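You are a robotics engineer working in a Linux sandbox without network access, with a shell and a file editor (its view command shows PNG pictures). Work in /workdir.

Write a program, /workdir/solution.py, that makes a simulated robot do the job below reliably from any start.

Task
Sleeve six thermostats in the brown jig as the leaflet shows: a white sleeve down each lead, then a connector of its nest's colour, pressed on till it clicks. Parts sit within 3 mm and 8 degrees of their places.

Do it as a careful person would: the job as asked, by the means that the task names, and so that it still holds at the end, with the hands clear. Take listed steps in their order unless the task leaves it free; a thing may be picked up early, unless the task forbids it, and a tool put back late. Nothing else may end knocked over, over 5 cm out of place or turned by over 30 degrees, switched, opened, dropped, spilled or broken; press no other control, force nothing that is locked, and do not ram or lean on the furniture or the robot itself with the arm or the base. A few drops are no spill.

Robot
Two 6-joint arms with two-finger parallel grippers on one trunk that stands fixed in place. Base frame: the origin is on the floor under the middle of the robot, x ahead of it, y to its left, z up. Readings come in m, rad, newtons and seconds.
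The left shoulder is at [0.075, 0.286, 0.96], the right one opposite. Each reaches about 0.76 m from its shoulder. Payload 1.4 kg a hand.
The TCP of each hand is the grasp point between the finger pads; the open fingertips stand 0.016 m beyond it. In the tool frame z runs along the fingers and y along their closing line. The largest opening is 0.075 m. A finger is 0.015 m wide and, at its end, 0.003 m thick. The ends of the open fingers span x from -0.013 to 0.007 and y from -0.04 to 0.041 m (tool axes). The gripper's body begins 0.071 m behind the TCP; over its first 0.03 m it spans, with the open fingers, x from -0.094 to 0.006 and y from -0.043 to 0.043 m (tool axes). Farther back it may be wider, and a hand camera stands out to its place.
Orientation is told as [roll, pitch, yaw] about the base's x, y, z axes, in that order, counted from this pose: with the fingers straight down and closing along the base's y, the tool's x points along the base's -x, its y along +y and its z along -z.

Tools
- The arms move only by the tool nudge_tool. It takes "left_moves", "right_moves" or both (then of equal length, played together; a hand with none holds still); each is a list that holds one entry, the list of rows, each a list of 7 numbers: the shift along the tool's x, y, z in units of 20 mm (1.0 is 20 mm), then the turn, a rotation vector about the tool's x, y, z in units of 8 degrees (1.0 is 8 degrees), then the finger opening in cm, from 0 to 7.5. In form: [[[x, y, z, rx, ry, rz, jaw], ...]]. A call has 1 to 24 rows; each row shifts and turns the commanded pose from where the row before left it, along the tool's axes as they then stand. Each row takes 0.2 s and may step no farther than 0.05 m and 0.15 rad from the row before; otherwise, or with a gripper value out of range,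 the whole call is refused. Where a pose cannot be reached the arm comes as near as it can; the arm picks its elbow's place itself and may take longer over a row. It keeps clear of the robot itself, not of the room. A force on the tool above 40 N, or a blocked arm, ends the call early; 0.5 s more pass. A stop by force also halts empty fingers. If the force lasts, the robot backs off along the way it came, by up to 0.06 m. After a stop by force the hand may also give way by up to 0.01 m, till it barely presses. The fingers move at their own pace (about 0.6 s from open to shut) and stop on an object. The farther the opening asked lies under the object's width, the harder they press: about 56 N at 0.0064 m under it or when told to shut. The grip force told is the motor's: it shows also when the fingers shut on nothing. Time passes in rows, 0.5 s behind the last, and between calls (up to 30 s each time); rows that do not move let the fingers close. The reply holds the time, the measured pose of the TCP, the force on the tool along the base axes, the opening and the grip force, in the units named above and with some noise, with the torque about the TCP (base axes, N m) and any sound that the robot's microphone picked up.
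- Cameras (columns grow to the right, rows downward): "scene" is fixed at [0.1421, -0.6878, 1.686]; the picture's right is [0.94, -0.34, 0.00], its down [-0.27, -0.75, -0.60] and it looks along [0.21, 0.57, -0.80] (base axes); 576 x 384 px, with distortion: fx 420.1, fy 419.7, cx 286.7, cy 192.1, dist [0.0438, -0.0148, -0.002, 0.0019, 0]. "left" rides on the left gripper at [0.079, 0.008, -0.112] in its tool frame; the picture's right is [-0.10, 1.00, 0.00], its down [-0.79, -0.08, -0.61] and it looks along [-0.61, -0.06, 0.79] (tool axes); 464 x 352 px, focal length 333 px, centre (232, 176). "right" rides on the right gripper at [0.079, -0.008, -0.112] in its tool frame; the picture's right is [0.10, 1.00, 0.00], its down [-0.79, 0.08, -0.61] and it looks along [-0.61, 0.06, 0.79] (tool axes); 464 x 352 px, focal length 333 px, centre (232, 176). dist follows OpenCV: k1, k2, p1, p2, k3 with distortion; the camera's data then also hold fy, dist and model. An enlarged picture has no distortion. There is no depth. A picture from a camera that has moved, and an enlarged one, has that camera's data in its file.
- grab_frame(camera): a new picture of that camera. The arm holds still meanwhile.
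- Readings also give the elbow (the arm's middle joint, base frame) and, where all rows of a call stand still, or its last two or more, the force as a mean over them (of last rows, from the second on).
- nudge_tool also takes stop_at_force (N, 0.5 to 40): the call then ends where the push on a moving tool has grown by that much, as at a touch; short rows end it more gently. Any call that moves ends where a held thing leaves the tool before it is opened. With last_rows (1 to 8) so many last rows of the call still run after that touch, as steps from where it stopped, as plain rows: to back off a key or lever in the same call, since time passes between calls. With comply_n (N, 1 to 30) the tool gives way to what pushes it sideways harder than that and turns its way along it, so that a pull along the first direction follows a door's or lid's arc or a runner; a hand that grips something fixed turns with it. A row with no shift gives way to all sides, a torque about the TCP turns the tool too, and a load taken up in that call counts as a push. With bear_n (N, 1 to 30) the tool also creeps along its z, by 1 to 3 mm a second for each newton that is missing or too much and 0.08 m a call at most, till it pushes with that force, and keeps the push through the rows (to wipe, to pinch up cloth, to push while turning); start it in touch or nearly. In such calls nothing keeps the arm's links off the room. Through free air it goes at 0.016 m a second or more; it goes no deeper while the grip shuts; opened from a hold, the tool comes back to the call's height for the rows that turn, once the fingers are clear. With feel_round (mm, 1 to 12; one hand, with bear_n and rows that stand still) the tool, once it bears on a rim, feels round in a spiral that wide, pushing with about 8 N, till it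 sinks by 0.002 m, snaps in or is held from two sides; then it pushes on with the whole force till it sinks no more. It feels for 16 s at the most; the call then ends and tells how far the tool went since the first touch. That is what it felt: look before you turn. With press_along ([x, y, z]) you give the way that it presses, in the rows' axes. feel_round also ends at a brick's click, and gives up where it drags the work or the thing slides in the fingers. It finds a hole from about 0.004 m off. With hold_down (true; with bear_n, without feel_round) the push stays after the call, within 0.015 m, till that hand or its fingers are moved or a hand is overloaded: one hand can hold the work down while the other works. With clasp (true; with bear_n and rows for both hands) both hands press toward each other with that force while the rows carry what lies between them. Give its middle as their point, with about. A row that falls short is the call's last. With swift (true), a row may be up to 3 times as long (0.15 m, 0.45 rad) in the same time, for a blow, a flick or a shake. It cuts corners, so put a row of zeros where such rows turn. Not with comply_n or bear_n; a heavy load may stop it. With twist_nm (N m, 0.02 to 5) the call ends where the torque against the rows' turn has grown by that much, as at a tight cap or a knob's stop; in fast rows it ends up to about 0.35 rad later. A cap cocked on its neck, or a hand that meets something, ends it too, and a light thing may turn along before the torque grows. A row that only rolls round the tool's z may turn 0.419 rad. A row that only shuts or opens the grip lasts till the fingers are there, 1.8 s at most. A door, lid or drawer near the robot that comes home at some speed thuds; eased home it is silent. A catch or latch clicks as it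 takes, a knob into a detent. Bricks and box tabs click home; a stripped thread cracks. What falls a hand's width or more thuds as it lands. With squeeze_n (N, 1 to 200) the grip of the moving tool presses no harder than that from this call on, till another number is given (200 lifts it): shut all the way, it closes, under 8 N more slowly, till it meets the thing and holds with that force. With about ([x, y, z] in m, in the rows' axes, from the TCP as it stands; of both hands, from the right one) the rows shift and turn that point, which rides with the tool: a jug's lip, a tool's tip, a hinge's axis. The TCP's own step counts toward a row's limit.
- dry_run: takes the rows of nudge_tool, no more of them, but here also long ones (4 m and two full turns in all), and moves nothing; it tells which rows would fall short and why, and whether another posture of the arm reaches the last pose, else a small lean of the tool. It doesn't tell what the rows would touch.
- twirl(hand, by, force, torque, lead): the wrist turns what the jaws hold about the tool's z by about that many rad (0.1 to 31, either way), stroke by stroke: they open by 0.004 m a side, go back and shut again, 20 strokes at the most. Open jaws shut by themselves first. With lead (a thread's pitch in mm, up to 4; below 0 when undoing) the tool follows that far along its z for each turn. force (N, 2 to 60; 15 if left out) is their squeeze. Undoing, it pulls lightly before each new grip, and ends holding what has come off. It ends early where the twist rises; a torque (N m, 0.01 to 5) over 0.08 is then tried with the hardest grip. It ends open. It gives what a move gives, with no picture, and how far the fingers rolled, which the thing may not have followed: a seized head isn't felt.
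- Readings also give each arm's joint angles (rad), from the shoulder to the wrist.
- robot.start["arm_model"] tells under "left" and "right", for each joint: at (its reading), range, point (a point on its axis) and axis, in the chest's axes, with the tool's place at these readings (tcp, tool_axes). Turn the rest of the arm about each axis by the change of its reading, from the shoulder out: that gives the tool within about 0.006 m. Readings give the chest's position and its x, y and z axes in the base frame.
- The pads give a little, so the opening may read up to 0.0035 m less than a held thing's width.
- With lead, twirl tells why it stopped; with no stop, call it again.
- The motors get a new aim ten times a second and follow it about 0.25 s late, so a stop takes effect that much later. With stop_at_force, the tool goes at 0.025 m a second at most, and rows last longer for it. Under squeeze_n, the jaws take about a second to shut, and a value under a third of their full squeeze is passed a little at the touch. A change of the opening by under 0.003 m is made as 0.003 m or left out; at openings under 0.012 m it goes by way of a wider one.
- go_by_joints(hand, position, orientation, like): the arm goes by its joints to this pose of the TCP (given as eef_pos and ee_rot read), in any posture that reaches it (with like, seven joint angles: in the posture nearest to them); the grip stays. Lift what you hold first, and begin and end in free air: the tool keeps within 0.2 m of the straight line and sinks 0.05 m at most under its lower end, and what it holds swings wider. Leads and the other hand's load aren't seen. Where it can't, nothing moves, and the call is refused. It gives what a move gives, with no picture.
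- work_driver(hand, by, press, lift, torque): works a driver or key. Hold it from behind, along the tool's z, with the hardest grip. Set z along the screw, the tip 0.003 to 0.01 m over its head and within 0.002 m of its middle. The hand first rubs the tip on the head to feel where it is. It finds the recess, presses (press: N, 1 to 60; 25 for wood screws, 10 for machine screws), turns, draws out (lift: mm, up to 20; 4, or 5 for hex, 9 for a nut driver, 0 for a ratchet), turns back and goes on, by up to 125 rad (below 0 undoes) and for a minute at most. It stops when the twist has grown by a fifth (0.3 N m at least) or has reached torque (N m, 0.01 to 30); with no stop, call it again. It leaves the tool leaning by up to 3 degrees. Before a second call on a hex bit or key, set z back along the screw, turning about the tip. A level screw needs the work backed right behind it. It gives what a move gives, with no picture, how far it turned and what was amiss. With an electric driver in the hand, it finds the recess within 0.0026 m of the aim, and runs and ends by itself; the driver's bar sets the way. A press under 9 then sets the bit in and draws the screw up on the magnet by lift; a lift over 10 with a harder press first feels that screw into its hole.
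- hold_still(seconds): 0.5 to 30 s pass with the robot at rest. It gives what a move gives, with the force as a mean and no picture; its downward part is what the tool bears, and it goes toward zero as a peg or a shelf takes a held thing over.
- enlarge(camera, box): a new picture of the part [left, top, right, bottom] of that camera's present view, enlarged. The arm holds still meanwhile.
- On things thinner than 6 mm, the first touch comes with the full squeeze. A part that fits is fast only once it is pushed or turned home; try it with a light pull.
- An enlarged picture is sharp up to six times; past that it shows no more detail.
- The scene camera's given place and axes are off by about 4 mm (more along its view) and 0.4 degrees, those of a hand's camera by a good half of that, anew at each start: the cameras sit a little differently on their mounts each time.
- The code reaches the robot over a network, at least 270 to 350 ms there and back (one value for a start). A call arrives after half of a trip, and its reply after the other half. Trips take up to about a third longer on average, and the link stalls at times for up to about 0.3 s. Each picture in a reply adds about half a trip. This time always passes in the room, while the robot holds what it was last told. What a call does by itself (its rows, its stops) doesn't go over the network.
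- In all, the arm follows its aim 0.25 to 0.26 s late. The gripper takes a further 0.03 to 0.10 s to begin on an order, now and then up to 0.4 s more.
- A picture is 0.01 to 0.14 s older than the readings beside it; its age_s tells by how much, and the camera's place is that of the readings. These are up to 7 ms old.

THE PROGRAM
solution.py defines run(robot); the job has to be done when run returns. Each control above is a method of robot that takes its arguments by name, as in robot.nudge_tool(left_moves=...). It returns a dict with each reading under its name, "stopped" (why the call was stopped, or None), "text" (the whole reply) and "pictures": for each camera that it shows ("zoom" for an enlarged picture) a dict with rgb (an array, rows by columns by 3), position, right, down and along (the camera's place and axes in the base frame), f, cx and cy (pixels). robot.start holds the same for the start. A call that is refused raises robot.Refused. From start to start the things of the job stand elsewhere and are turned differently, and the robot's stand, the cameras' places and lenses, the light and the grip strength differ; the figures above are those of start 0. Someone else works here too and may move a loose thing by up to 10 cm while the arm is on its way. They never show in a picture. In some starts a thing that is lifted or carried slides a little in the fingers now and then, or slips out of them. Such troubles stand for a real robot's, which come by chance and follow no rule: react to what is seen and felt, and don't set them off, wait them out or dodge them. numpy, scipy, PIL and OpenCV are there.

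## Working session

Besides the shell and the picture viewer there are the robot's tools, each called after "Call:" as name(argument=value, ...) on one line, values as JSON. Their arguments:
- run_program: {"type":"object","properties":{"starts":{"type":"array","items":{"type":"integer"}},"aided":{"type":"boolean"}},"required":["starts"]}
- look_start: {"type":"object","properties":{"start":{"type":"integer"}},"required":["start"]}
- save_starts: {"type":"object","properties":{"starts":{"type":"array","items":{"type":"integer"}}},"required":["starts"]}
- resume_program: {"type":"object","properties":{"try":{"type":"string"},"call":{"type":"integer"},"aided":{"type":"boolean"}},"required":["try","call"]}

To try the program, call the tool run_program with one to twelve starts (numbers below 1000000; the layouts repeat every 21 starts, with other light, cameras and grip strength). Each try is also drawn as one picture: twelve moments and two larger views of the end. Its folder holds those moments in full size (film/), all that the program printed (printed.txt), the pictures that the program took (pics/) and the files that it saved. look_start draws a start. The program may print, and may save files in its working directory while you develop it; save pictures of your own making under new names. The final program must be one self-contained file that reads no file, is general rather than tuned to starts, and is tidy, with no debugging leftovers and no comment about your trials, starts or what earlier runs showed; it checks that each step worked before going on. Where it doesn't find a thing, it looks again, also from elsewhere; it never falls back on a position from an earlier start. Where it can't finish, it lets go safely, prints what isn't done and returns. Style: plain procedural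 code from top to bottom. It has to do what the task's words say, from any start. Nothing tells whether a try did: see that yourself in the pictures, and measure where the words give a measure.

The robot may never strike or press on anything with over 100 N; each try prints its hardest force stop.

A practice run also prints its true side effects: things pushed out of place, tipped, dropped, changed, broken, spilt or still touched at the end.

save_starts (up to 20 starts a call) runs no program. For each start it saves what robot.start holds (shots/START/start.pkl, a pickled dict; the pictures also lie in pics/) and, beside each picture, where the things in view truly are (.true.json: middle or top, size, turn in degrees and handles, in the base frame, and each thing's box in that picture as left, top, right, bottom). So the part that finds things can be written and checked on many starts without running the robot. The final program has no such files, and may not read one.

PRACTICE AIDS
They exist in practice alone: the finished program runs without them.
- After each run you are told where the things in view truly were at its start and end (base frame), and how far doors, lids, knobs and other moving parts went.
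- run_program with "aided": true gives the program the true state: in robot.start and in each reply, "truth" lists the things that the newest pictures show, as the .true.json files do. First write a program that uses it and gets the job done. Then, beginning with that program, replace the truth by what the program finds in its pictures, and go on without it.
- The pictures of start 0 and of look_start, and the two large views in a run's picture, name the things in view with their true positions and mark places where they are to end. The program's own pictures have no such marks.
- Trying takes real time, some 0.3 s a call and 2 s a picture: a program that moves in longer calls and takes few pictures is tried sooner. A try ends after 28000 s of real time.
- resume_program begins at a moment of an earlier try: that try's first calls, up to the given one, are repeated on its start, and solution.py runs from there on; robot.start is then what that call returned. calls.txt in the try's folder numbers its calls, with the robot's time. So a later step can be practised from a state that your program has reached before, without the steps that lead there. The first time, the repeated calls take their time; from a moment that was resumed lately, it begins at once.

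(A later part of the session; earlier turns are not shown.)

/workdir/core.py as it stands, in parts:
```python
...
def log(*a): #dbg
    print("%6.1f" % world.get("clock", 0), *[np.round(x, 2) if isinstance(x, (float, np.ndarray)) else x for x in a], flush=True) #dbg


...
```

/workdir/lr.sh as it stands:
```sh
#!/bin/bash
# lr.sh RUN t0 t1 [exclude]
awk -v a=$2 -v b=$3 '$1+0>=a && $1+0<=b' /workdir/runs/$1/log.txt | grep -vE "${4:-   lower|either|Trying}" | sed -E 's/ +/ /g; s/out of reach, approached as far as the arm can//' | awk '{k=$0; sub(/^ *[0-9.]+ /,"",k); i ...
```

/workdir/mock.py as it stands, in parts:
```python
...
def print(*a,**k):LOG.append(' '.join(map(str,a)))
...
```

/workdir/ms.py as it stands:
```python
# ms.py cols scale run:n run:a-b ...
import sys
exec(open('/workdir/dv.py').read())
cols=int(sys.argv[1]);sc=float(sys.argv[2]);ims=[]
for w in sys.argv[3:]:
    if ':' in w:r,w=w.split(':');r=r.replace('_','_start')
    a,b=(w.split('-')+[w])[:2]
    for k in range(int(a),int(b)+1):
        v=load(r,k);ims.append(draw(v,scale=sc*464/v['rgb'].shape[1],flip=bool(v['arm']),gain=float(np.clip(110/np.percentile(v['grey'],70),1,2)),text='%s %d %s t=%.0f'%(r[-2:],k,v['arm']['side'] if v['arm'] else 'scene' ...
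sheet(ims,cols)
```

View /workdir/pics/a.png

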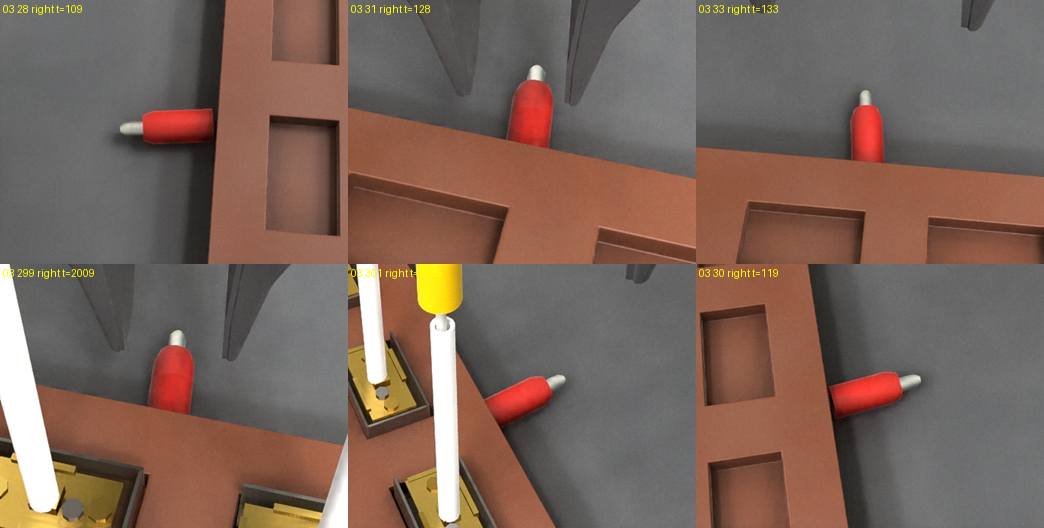

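```bash
cd /workdir && for s in 1001 1005 1007 1008 1009 1010; do echo == $s; f=runs/036_start$s/log.txt; n=$(grep -n "AMISS conn" $f | head -1 | cut -d: -f1); head -$n $f | tail -80 | awk '/FIT conn/{b=""} /FIT conn|  press|on lead|STOPPED|snap/{b=b"\n"$0} END{print b}' | sed -E 's/ +/ /g' | cut -c1-120 | awk 'NR<=3 || NR>=6'; done
```

```text
== 1001

2262.0 FIT connector 3 0.0 74.75
2297.9 on lead? [ 0.64 -0.6 -2. ]
2308.2 press 330 15.0 [ 6.13 -3.79 -6.16] [-0.62 0.55 0. ] 0.8 [-2.1 1.8 13.8] 77.39
== 1005

1598.3 FIT connector 1 0.0 74.92
1635.9 on lead? [ 1.3 -1.68 -1.87]
1645.9 press 222 15.0 [ 8.36 -2.32 -5.85] [ 0.56 -0.52 0. ] 0.8 [-1.7 1.8 17. ] 65.35
== 1007

1791.1 FIT connector 3 0.0 74.93
1830.2 on lead? [ 0.92 -1.02 -1.77]
1840.6 press 259 15.0 [ 7.65 -2.21 -5.1 ] [-0.02 0.02 0. ] 0.85 [-2. 2. 16.1] 74.68
== 1008

1692.4 FIT connector 5 0.0 75.06
1738.4 on lead? [ 1.15 -0.32 -2.37]
1748.8 press 243 15.0 [ 2.23 -3.41 -6.61] [-0.71 2.4 0. ] 0.85 [-0.5 3.1 14.8] 71.76
== 1009

1513.8 FIT connector 2 0.0 82.8
1554.9 on lead? [ 0.56 -0.48 -2.19]
1564.8 press 208 15.0 [ 4.15 -2.42 -5.76] [-1.5 0.33 0. ] 0.81 [-1.7 1.3 15. ] 59.36
1567.9 press 209 19.0 [ 6.76 -2.88 -5.77] [-0.05 0.01 0. ] 0.81 [-2.4 2.5 20.4] 76.44
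== 1010

1388.3 FIT connector 0 0.0 74.76
1418.6 on lead? [ 1.82 0.39 -2.33]
1427.1 press 211 15.0 [ 2.43 0.26 -7.23] [-0.06 -0.01 0. ] 0.81 [-0.3 0.1 13.9] 47.92
1429.7 press 212 19.0 [ 4.26 0.95 -7.94] [0.81 0.19 0. ] 0.81 [-1.2 -1. 19.7] 61.84
1432.4 press 213 23.0 [ 4.26 1.41 -8.33] [0.77 0.18 0. ] 0.81 [-0.5 -2.3 24. ] 75.87
```

```bash
cd /workdir && python3 - <<'EOF'
import re,glob,numpy as np
for d in sorted(glob.glob('runs/036*')):
    cur=None;out=[]
    for l in open(d+'/log.txt'):
        if 'FIT conn' in l or 'PRESS AGAIN' in l:
            cur=dict(h=('A' if 'AGAIN' in l else 'p%d'%float(l.split()[-1])),s=[]);out.append(cur)
        if '  press ' in l:
            v=[float(x) for x in re.findall(r'-?\d+\.?\d*',l)]
            cur['s'].append('%d:%.0f,%.0f/%.0f'%(v[2],v[3],v[4],-v[5]))
        if 'snap' in l and cur:cur['s'].append('*')
    if d[-2:] in('01','05','07','09','10'):
        print(d[-4:])
        for c in out:print('  ',c['h'],' '.join(c['s']))
EOF
```

```text
1001
   p74 7:1,-0/4 11:0,0/6 15:2,0/7 * 19:2,0/12
   p75 7:0,1/4 11:1,1/6 15:2,2/7 19:4,2/8 * 22:2,2/12
   p75 7:0,0/6 11:-0,2/9 * 15:2,3/12
   p74 7:1,-1/5 11:1,-0/6 15:2,0/7 * 19:2,-0/12
   p74 7:2,-0/4 11:4,-2/5 15:6,-4/6
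   A 7:-0,-1/7 11:1,-1/7 15:1,-0/7 * 19:0,-1/7 23:0,-0/7
   p59 7:0,-1/6 11:-0,0/7 * 15:-1,1/12
1005
   p60 7:1,-0/7 * 11:1,-0/12
   p74 7:1,-1/3 11:4,-1/6 15:8,-2/6
   A 7:0,1/6 11:2,0/6 15:2,0/6 19:2,1/6 * 23:-1,1/6 26:-1,1/6
   p74 7:1,1/5 11:1,1/7 15:2,2/8 * 19:2,1/12
   p74 7:0,0/6 11:1,0/8 * 15:2,2/12
   p74 7:2,0/5 11:2,0/6 15:2,-1/8 19:5,0/8 * 22:2,-1/12
   p74 7:1,1/4 11:2,0/6 15:3,1/7 19:4,-0/8 * 22:3,0/12
1007
   p82 7:1,-0/5 11:1,0/7 * 15:0,0/12
   p82 7:0,-0/4 11:-0,0/6 15:1,1/7 * 19:2,1/12
   p74 7:-0,-0/6 * 11:-1,0/11
   p74 7:3,0/4 11:4,-1/6 15:8,-2/5
   A 7:1,1/6 11:2,1/6 15:1,-0/6 19:1,-0/6 * 23:-1,-0/6 27:-1,-0/6
   p74 7:1,1/5 11:0,2/6 15:2,2/7 * 19:1,1/11
   p59 7:1,1/5 11:2,0/7 15:2,-0/8 * 19:1,-1/13
1009
   p82 7:1,-1/4 11:2,-2/6 15:4,-2/6 19:7,-3/6
   A 7:2,1/7 11:2,0/7 15:2,-1/7 * 19:-0,0/7 23:-1,1/7
   p74 7:0,-0/6 11:2,1/8 * 15:1,1/12
   p74 7:1,-1/4 11:-0,1/6 15:1,0/7 19:3,-0/8 22:3,-1/8 * 25:1,-1/13
   p74 7:1,1/4 11:1,1/6 15:2,-0/7 * 19:2,-0/12
   p74 7:2,-1/6 11:2,-0/7 * 15:1,-1/12
   p74 7:-1,-0/6 11:-0,-0/7 15:2,1/8 * 19:1,1/12
1010
   p75 7:0,-1/4 11:2,-0/6 15:3,-1/7 19:4,-1/8 * 23:3,-0/12
   p74 7:1,-1/4 11:2,-0/6 15:2,0/7 19:4,1/8 23:4,1/8
   A 7:-1,2/10 11:-0,1/10 15:1,1/10 19:1,1/10 * 23:0,0/10 27:-1,1/10
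   p74 7:-0,-0/5 11:1,0/7 * 15:1,0/12
   p74 7:1,0/4 11:1,1/6 15:4,2/6 19:4,1/7 * 22:2,0/12
   p74 7:0,-0/5 11:1,-0/7 * 15:2,1/12
   p74 7:1,-0/4 11:2,-0/6 15:2,0/7 19:4,-0/8 23:4,-1/8 26:4,-0/8 * 29:2,0/12
```

```bash
cd /workdir && for s in 1001 1002 1004; do echo == $s; f=runs/036_start$s/log.txt; n=$(grep -n "could not be made out" $f | head -1 | cut -d: -f1); tail -n +$((n-7)) $f | grep -vE "either|lower" | head -21 | sed -E 's/ +/ /g' | cut -c1-110; done
```

```text
== 1001
 643.7 TAKE thermostat yellow right cost 1.66 pitch 40.0 grip [ 0. 0. 32.] 22.4
 654.6 line up 101 [-0.43 0.18 -0.71] 0.83
 660.7 shut thermostat 0.6
 663.1 held 102 [0.09 0.26 0.41] 0.85
 663.1 FIT thermostat 3 0.41 39.91
 681.2 thermostat [103, 104] [ 9.81 4.74 -1.68] [ 0. -0. -54.4] 0.41
 681.2 TROUBLE in fit: the thermostat in the hand could not be made out
 686.3 FIT thermostat 3 1.0 39.91
 694.9 thermostat [105, 106] [9.63 5.74 0.11] [ 0. -0. -49.75] 0.38
 694.9 TROUBLE in fit: the thermostat in the hand could not be made out
 699.8 FIT thermostat 3 2.54 39.91
 706.2 thermostat [107, 108] [8.46 5.55 0.94] [ 0. -0. -40.31] 0.29
 706.2 TROUBLE in fit: the thermostat in the hand could not be made out
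 711.1 FIT thermostat 4 2.3 39.91
 720.9 thermostat [109, 110] [-1.57 -0.88 0.11] [-0. 0. 11.03] 0.36
 720.9 TROUBLE in fit: the thermostat in the hand could not be made out
 725.5 TROUBLE: the thermostat could not be fitted
A step failed: the thermostat could not be fitted
 725.5 ASIDE thermostat [370.03 65.41 740. ]
 774.0 examined thermostat yellow [371.38 66.04 747. ] -173.48 1.0 0.92
 789.6 examined thermostat yellow [371.62 67.67 747. ] -172.46 1.0 0.92
== 1002
 664.9 thermostat [111, 112] [-1.8 0.51 2.31] [ 2.89 4.58 11.41] 0.55
 673.1 thermostat [113, 114] [-0.17 0.82 1. ] [ 0.81 0.86 -10.18] 0.66
 692.5 thermostat [115, 116] [0.18 0.17 0.31] [-0. 0. 10.37] 0.2
 692.5 TROUBLE in fit: the thermostat in the hand could not be made out
 698.2 FIT thermostat 2 1.0 39.88
 701.3 thermostat [117, 118] [-8.26 4.57 7.91] [6.24 9.35 0.55] 0.62
 709.6 thermostat [119, 120] [ 0.46 0.92 -0.41] [-0. 0. 1.04] 0.48
 709.6 TROUBLE in fit: the thermostat in the hand could not be made out
 715.6 FIT thermostat 2 2.0 39.88
 721.2 thermostat [121, 122] [-7. 4.17 7.34] [ 5.92 8.94 -1.31] 0.65
 729.1 thermostat [123, 124] [-1.19 1.03 0.17] [-0.04 -0.07 -0.06] 0.57
 736.7 thermostat [125, 126] [0.16 0.23 0.15] [-0. 0. 0.94] 0.56
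 751.5 thermostat [127, 128] [-0.34 2.61 -7.66] [-0. 0. 28.23] 0.57
 751.5 seated? [-0.05 2.67 -7.63] [ 0.34 -0.33 28.72]
 751.5 TROUBLE in fit: the thermostat did not go into its nest
 756.7 FIT thermostat 2 3.0 39.88
 763.1 thermostat [129, 130] [-8.44 4.71 7.88] [ 6.18 9.37 -0.1 ] 0.6
 770.3 thermostat [131, 132] [-1.98 -0.91 -6.15] [ 0. -0. -25.1] 0.25
 770.3 TROUBLE in fit: the thermostat in the hand could not be made out
 775.8 TROUBLE: the thermostat could not be fitted
A step failed: the thermostat could not be fitted
== 1004
 745.7 thermostat [124, 125] [-0.16 -0.11 -0.25] [-0. 0. 12.83] 0.27
 745.7 TROUBLE in fit: the thermostat in the hand could not be made out
 751.0 FIT thermostat 5 3.07 47.51
 753.6 thermostat [126, 127] [ 1.62 -0.76 -0.63] [-0.43 -0.9 3.44] 0.82
 761.4 thermostat [128, 129] [-0.21 0.81 0.14] [ 0.39 0.72 -0.72] 0.77
 789.7 thermostat [130, 131] [-0.54 -1.04 -0.15] [ 0. 0. 13.77] 0.17
 789.7 TROUBLE in fit: the thermostat in the hand could not be made out
 795.4 FIT thermostat 5 4.07 47.51
 801.1 thermostat [132, 133] [-0.41 0.68 0.02] [ 1.96 4.17 -1.34] 0.64
 817.5 thermostat [134, 135] [-0.22 -0.79 0.26] [-0. -0. 18.89] 0.14
 817.5 TROUBLE in fit: the thermostat in the hand could not be made out
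 822.8 FIT thermostat 5 5.07 47.51
 828.7 thermostat [136, 137] [0.47 0.47 0.68] [-0. -0. 15.35] 0.3
 828.7 TROUBLE in fit: the thermostat in the hand could not be made out
 833.4 TROUBLE: the thermostat could not be fitted
A step failed: the thermostat could not be fitted
 833.4 ASIDE thermostat [ 472.53 -365.51 740. ]
 860.4 examined thermostat yellow [ 475.43 -366.57 747. ] -120.42 1.0 0.91
 860.4 TAKE thermostat yellow right cost 0.08 pitch 25.0 grip [ 0. 0. 32.] 22.4
 869.7 line up 140 [0.01 1. 0.07] 0.9
 874.7 shut thermostat 0.7
```

```bash
cd /workdir && python3 ms.py 4 0.6 036_1001:102-104 109 036_1002:111-112 115-116 036_1004:124-125 130-131
```

```text
(no output)
```

View /workdir/pics/a.png

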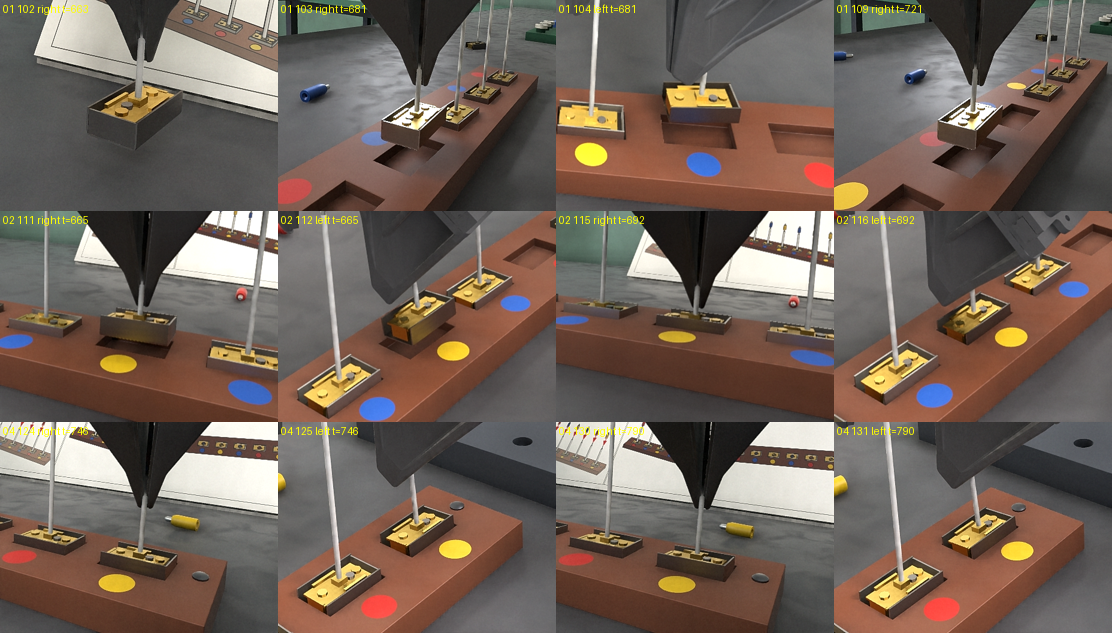

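```bash
cd /workdir && for s in 1002 1003 1005 1010; do echo == $s; f=runs/036_start$s/log.txt; for n in $(grep -n "sleeve did not go onto" $f | head -2 | cut -d: -f1); do head -$n $f | tail -40 | grep -E "FIT|over |foot|on lead|lower|lead " | tail -13 | sed -E 's/ +/ /g; s/^ ?[0-9.]+ //' | cut -c1-70 | tr '\n' ';'; echo; done; done
```

```text
== 1002
over 163 part -0.31 0.56 0.01 0.85;over 164 part 0.25 0.65 -0.27 0.86;foot [ 0.7 -0.67 4.26] [-0.43 0.42];lower [-0.29 -0.6 3.45] 1.9 [-1.3 0.8 1.3];lower [-1.56 -0.95 2.09] 2.0 [-0.4 0. 1.8];lower [-1.42 -1.11 -0.47] 0.9 [-3.8 0.4 0.4];lower [ 0.48 -0.42 -0.44] 2.5 [-4.1 -1.3 4. ];lower [ 2.22 -0.53 -0.49] 4.0 [-2.3 -0.5 6.6];lead 165 2.49 0.84;over 165 part -1.37 0.8 -0.07 0.82;over 166 part 0.56 0.73 -0.19 0.82;foot [ 3.13 -2.1 -0.76] [-0.7 0.09];on lead? [ 3.13 -2.1 -0.76];
foot [ 1.38 -1.01 3.75] [-0.15 -0. ];lower [0.68 0.94 4.08] 0.21 [-2.9 -1.4 -0.8];lower [0.13 0.97 3.48] 1.11 [-0.2 -0.5 1.2];lower [-1.69 0.88 2.12] 1.21 [0. 0.3 2.7];lower [-0.7 1.08 -0.26] 0.31 [-2.5 -0.8 0.2];lower [-0.48 1.03 -0.68] 1.41 [0.4 0.2 2.6];lower [ 2.67 1.34 -0.7 ] 3.01 [-2.4 0.2 6. ];lower [ 4.75 1.32 -0.65] 4.71 [2. 0.9 7.6];lead 186 1.37 0.84;over 186 part 0.67 1.65 -0.17 0.82;over 187 part 0.85 0.74 -0.51 0.85;foot [5.47 2.02 0.37] [-1.56 -0.39];on lead? [5.47 2.02 0.37];
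== 1003
over 194 part -0.24 -0.54 0.64 0.76;foot [-1.22 -0.11 2.27] [0.41 0.63];lower [-0.51 -0.48 3.41] 0.91 [2.5 2. 1.6];lower [ 0. -0.98 2.51] 1.51 [1.6 0.2 1.6];lower [-0.09 -0.86 0.8 ] 1.31 [0.7 0.8 1.1];lower [ 0.46 -0.79 0.51] 2.51 [ 0.6 -0.6 2.1];lower [ 0.06 -0.84 -0.69] 2.81 [-4.7 -3. 0.5];lower [ 0.4 -0.58 -0.68] 4.31 [-4.6 -2.2 1. ];lead 195 1.02 0.82;over 195 part -0.75 1.77 0.01 0.83;over 196 part 0.66 -0.16 0.21 0.77;foot [ 1.3 -0.57 -0.36] [0.15 0.39];on lead? [ 1.3 -0.57 -0.36];
== 1005
lead 144 0.3 0.81;over 144 part -0.07 4.05 -0.1 0.86;over 145 part 0.02 -2.84 0.03 0.86;foot [0.68 0.14 2.76] [0.15 0.05];lower [-0.95 -1.28 2.05] 0.49 [-2.1 -0.5 -1.2];lower [ 0.58 -0.12 3.56] 3.49 [-4.5 -2.5 -0.7];lower [-0.14 -0.74 1.25] 2.69 [1.9 0.5 1.6];lower [ 0.22 -0.44 0.75] 3.69 [-1.7 -1.6 1.1];lead 146 -0.14 0.81;over 146 part 0.1 -1.5 0.09 0.87;over 147 part 0.24 -2.28 -0.08 0.87;foot [ 0.33 -0.21 -1.26] [0.02 0.06];on lead? [ 0.33 -0.21 -1.26];
foot [-0.6 -0.09 2.58] [-0.11 0.15];lower [-1.72 -1.01 0.97] -0.92 [5.1 3.1 0.9];lower [-1.46 -0.57 0.18] -0.22 [-2.2 -1.8 0.1];lower [-0.24 0.1 0.18] 1.28 [-4.6 -4. -1.1];lower [ 0.41 0.85 -0.4 ] 2.18 [-0.2 -0.8 2.1];lower [ 0.43 0.54 -1.61] 2.48 [-0.8 0.7 1.3];lower [ 3.41 2.9 -2.13] 3.38 [5.5 4. 5.1];lower [ 2.16 1.4 -2.39] 4.58 [4.5 3.6 5.2];lead 152 -0.84 0.84;over 152 part 0.54 0.79 -0.07 0.86;over 153 part -0.83 -0.48 -0.01 0.76;foot [ 1.32 1.37 -2.2 ] [-1.16 -0.61];on lead? [ 1.32 1.37 -2.2 ];
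== 1010
foot [-0.8 -0.14 4.11] [-0.5 0.19];lower [-1.15 -1.35 1.22] -3.06 [3. 2.6 1.3];lower [-0.36 -0.94 0.62] -2.16 [-5.3 -4. -1.2];lower [ 0.01 -0.88 0.01] -1.26 [-1.6 -1. 0.8];lower [ 0.23 -0.7 -0.49] -0.26 [-1.7 -1.3 2.4];lower [ 1.89 1.12 -0.43] 1.34 [-3.2 -2.7 1.8];lower [4.89 3.81 0.11] 3.44 [3.3 4.1 4.5];lower [ 4.2 2.87 -0.2 ] 4.64 [2.9 4.5 3.7];lead 172 0.38 0.82;over 172 part -1.54 1.9 -0.04 0.79;over 173 part 0.81 1.16 -0.09 0.82;foot [5.94 2.2 0.57] [-1.59 -1.3 ];on lead? [5.94 2.2 0.57];
```

```bash
cd /workdir && grep -E -B2 "no free way" runs/036_start1002/log.txt | sed -E 's/ +/ /g' | cut -c1-110; echo; W=110 N=50 ./lr.sh 036_start1004 1330 1560 "lower|either|verify|line up"; grep -B3 "did not get" runs/036_start1006/log.txt | cut -c1-200
```

```text
 76.5 CHECKPOINT thermostat
 76.5 SEARCH connector
 144.9 TROUBLE: no free way for the right arm
A step failed: no free way for the right arm
 144.9 TROUBLE: no free way for the right arm
A step failed: no free way for the right arm
 144.9 TROUBLE: no free way for the right arm
A step failed: no free way for the right arm
 166.6 TROUBLE: no free way for the right arm
A step failed: no free way for the right arm

1345.3 lead 207 2.07 0.74
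1345.3 end 1.2 0.25 0.58
1345.3 lead 206 -1.7 0.81
1345.3 end 1.2 -1.43 0.56
1345.3 over 206 part 1.71 1.51 0.32 0.86
1345.3 over 207 part 0.14 1.23 -0.04 0.68
1345.3 foot [-0.89 1.07 14.16] [0.4 0.78]
1348.8 lead 208 -1.12 0.81
1348.8 end 1.2 -0.95 0.58
1348.8 over 208 part -0.47 0.48 -0.44 0.86
1348.8 over 209 part 0.38 -0.37 0.33 0.69
1348.8 foot [ 0.1 -0.57 4.29] [ 0.4 -0.27]
1365.5 lead 210 -1.03 0.92
1365.5 over 210 part 0.01 1.76 0.06 0.87
1365.5 over 211 part 0.56 0.06 -0.54 0.74
1365.5 foot [ 0.51 0. -8.65] [-0.05 0.1 ]
1365.5 on lead? [ 0.51 0. -8.65]
1386.2 VERIFIED sleeve 1 [np.True_]
1390.3 VERIFIED thermostat 4 [np.True_]
1395.5 holder 217 [-0.94 -1.66] 0.79
1395.5 TAKE sleeve None right cost 0.56 pitch 25.0 grip [ 0. 0. 38.] 25.0
1411.6 shut sleeve 3.9
1414.0 FIT sleeve 4 0.5 25.21
1425.5 lead 220 1.63 0.84
1425.5 end 1.2 -0.8 0.73
1425.5 lead 219 0.3 0.86
1425.5 end 1.2 -0.18 0.62
1425.5 over 219 part -0.0 3.17 -0.23 0.84
1425.5 over 220 part -10.27 -0.04 13.8 0.55
1425.5 foot [-9.21 -2.98 18.68] [12.85 3.89]
1431.7 lead 221 0.59 0.78
1431.7 end 1.2 -1.04 0.64
1431.7 over 221 part -0.45 4.71 -0.2 0.87
1431.7 over 222 part 2.73 6.27 0.0 0.46
1431.7 foot [2.79 0.46 8.2 ] [ 0.41 -0.27]
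1435.1 lead 223 0.77 0.79
1435.1 end 1.2 -0.67 0.64
1435.1 over 223 part 0.16 -1.27 -0.04 0.88
1435.1 over 224 part -0.72 6.87 0.0 0.48
1435.1 foot [-0.52 -0.21 7.08] [ 0. -0.24]
1450.5 lead 225 0.54 0.85
1450.5 over 225 part -0.19 -2.84 0.17 0.76
1450.5 over 226 part 1.5 -1.94 0.0 0.44
1450.5 on lead? [ 0.28 0.13 -9.11]
1486.2 AMISS sleeve 4 [None, None, None]
1486.2 SEARCH sleeve
1491.1 gone connector yellow [ 257.82 -557.35 764.5 ]
1501.9 streaks 244 1
1512.3 streaks 246 1
1512.3 rod sleeve [ 477.45 -448.23 741.99 476.36 -450.39 756.29] [ 83.88 51.49 2.62 1.22 5.4 5.4 121.08]
 702.1    TEXT nudge_tool ["left hand out of reach, approached as far as the arm can: row 3 (row 3: the arm can't take that pose from this posture; short by 0.005 m and 0.035 rad)"]
 705.1    TEXT nudge_tool ["left hand out of reach, approached as far as the arm can: row 1 (row 1: the arm can't take that pose from this posture; short by 0.006 m and 0.0 rad)"]
 706.1 off goal left [ 4.85 -5.69  5.55] [-0.54 -1.02 -0.31]
 706.1 TROUBLE in fit: the left arm did not get to its goal
```

```bash
cd /workdir && python3 ms.py 4 0.6 036_1004:219-222 225-226 228 230; W=130 N=40 ./lr.sh 036_start1004 1512.4 1760 "lower|either|verify|line up| rod | lead | end |over |streaks|foot"
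```

```text
1531.2 TAKE sleeve None right cost 3.85 pitch 22.5 grip [ 0.01 15.46 28.03] 10.0
1548.4 touch [-1.59 -0.95 2.33]
1553.2 shut sleeve 3.9
1555.6 ASIDE sleeve [ 303.39 -112.86 745.5 ]
1613.9 TAKE sleeve None left cost 1.21 pitch -15.0 grip [ 0.01 15.01 30.36] 16.0
1643.1 touch [ 0.21 0.07 -0.85]
1647.9 shut sleeve 3.9
1650.3 FIT sleeve 4 0.0 75.04
1685.2 on lead? [ 0.38 0.63 -8.74]
1710.6 VERIFIED sleeve 4 [np.True_]
1710.6 CHECKPOINT connector
1718.7 examined connector red [ 285.52 -244.39 744.5 ] 29.44 0.0 0.98
1718.7 TAKE connector red right cost 0.0 pitch -15.0 grip [-13.01 0. 18.86] 20.0
1736.9 touch [-0.56 -0.45 3.41]
1740.5 shut connector 7.8
1742.9 held 276 [-0.34 0.36 -0.01] 0.98
1742.9 FIT connector 0 0.0 74.83
```

View /workdir/pics/a.png

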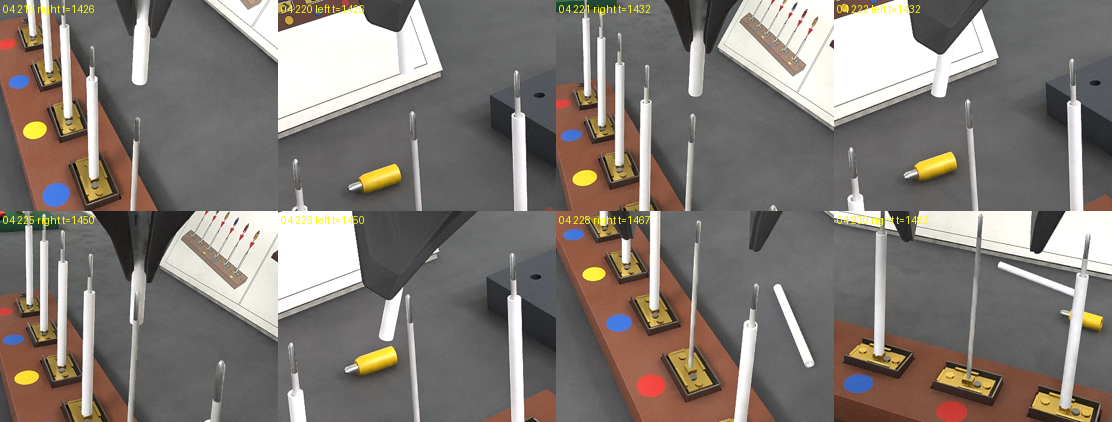

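```bash
cd /workdir && python3 - <<'EOF'
import re,glob,numpy as np
Q={'sleeve':[],'connector':[]};fb={'sleeve':0,'connector':0};tot=dict(fb);low=[]
for d in sorted(glob.glob('runs/036*')+glob.glob('runs/030*')):
    kind=None;prev=''
    for l in open(d+'/log.txt'):
        if ' FIT ' in l:kind=l.split()[2]
        if '  over ' in l and kind in Q:
            w=l.split();Q[kind].append(float(w[-1]))
            if float(w[-1])<0.62 or abs(float(w[-2]))>5:low.append('%s:%s %s q%s l%s'%(d[5:].replace('start',''),w[2],kind[0],w[-1],w[-2]))
        if 'on lead?' in l:
            tot[kind]+=1
            if '  foot' not in prev:fb[kind]+=1;print(d,l[:60].strip(),'|',prev.strip()[:60])
        prev=l
for k in Q:print(k,len(Q[k]),np.histogram(Q[k],np.arange(0.3,1,0.05))[0],fb[k],tot[k])
print('; '.join(x for x in low if x[:3]=='036'))
EOF
```

```text
runs/030_start14 1978.6 on lead? [ 0.55  0.25 -3.3 ] | 1978.6    lower [ 0.55  0.25 -3.3 ] 6.2 [-4.1  1.8  3.3]
runs/036_start1004 1450.5 on lead? [ 0.28  0.13 -9.11] | 1450.5   over 226 part 1.5 -1.94 0.0 0.44
sleeve 742 [  5   2   3   4   6   6  11  19  20  43 280 342   0] 1 117
connector 673 [  0   0   1   0   1  14   2   3  10  74 318 214  36] 1 105
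036_1002:168 s q0.59 l-0.93; 036_1002:189 s q0.6 l-0.43; 036_1004:164 s q0.6 l0.41; 036_1004:175 s q0.53 l0.0; 036_1004:186 s q0.58 l13.92; 036_1004:188 s q0.41 l0.0; 036_1004:203 s q0.57 l13.6; 036_1004:205 s q0.42 l0.0; 036_1004:220 s q0.55 l13.8; 036_1004:222 s q0.46 l0.0; 036_1004:224 s q0.48 l0.0; 036_1004:226 s q0.44 l0.0; 036_1010:110 s q0.66 l-6.77; 036_1010:112 s q0.61 l0.96; 036_1010:113 s q0.55 l-0.32
```

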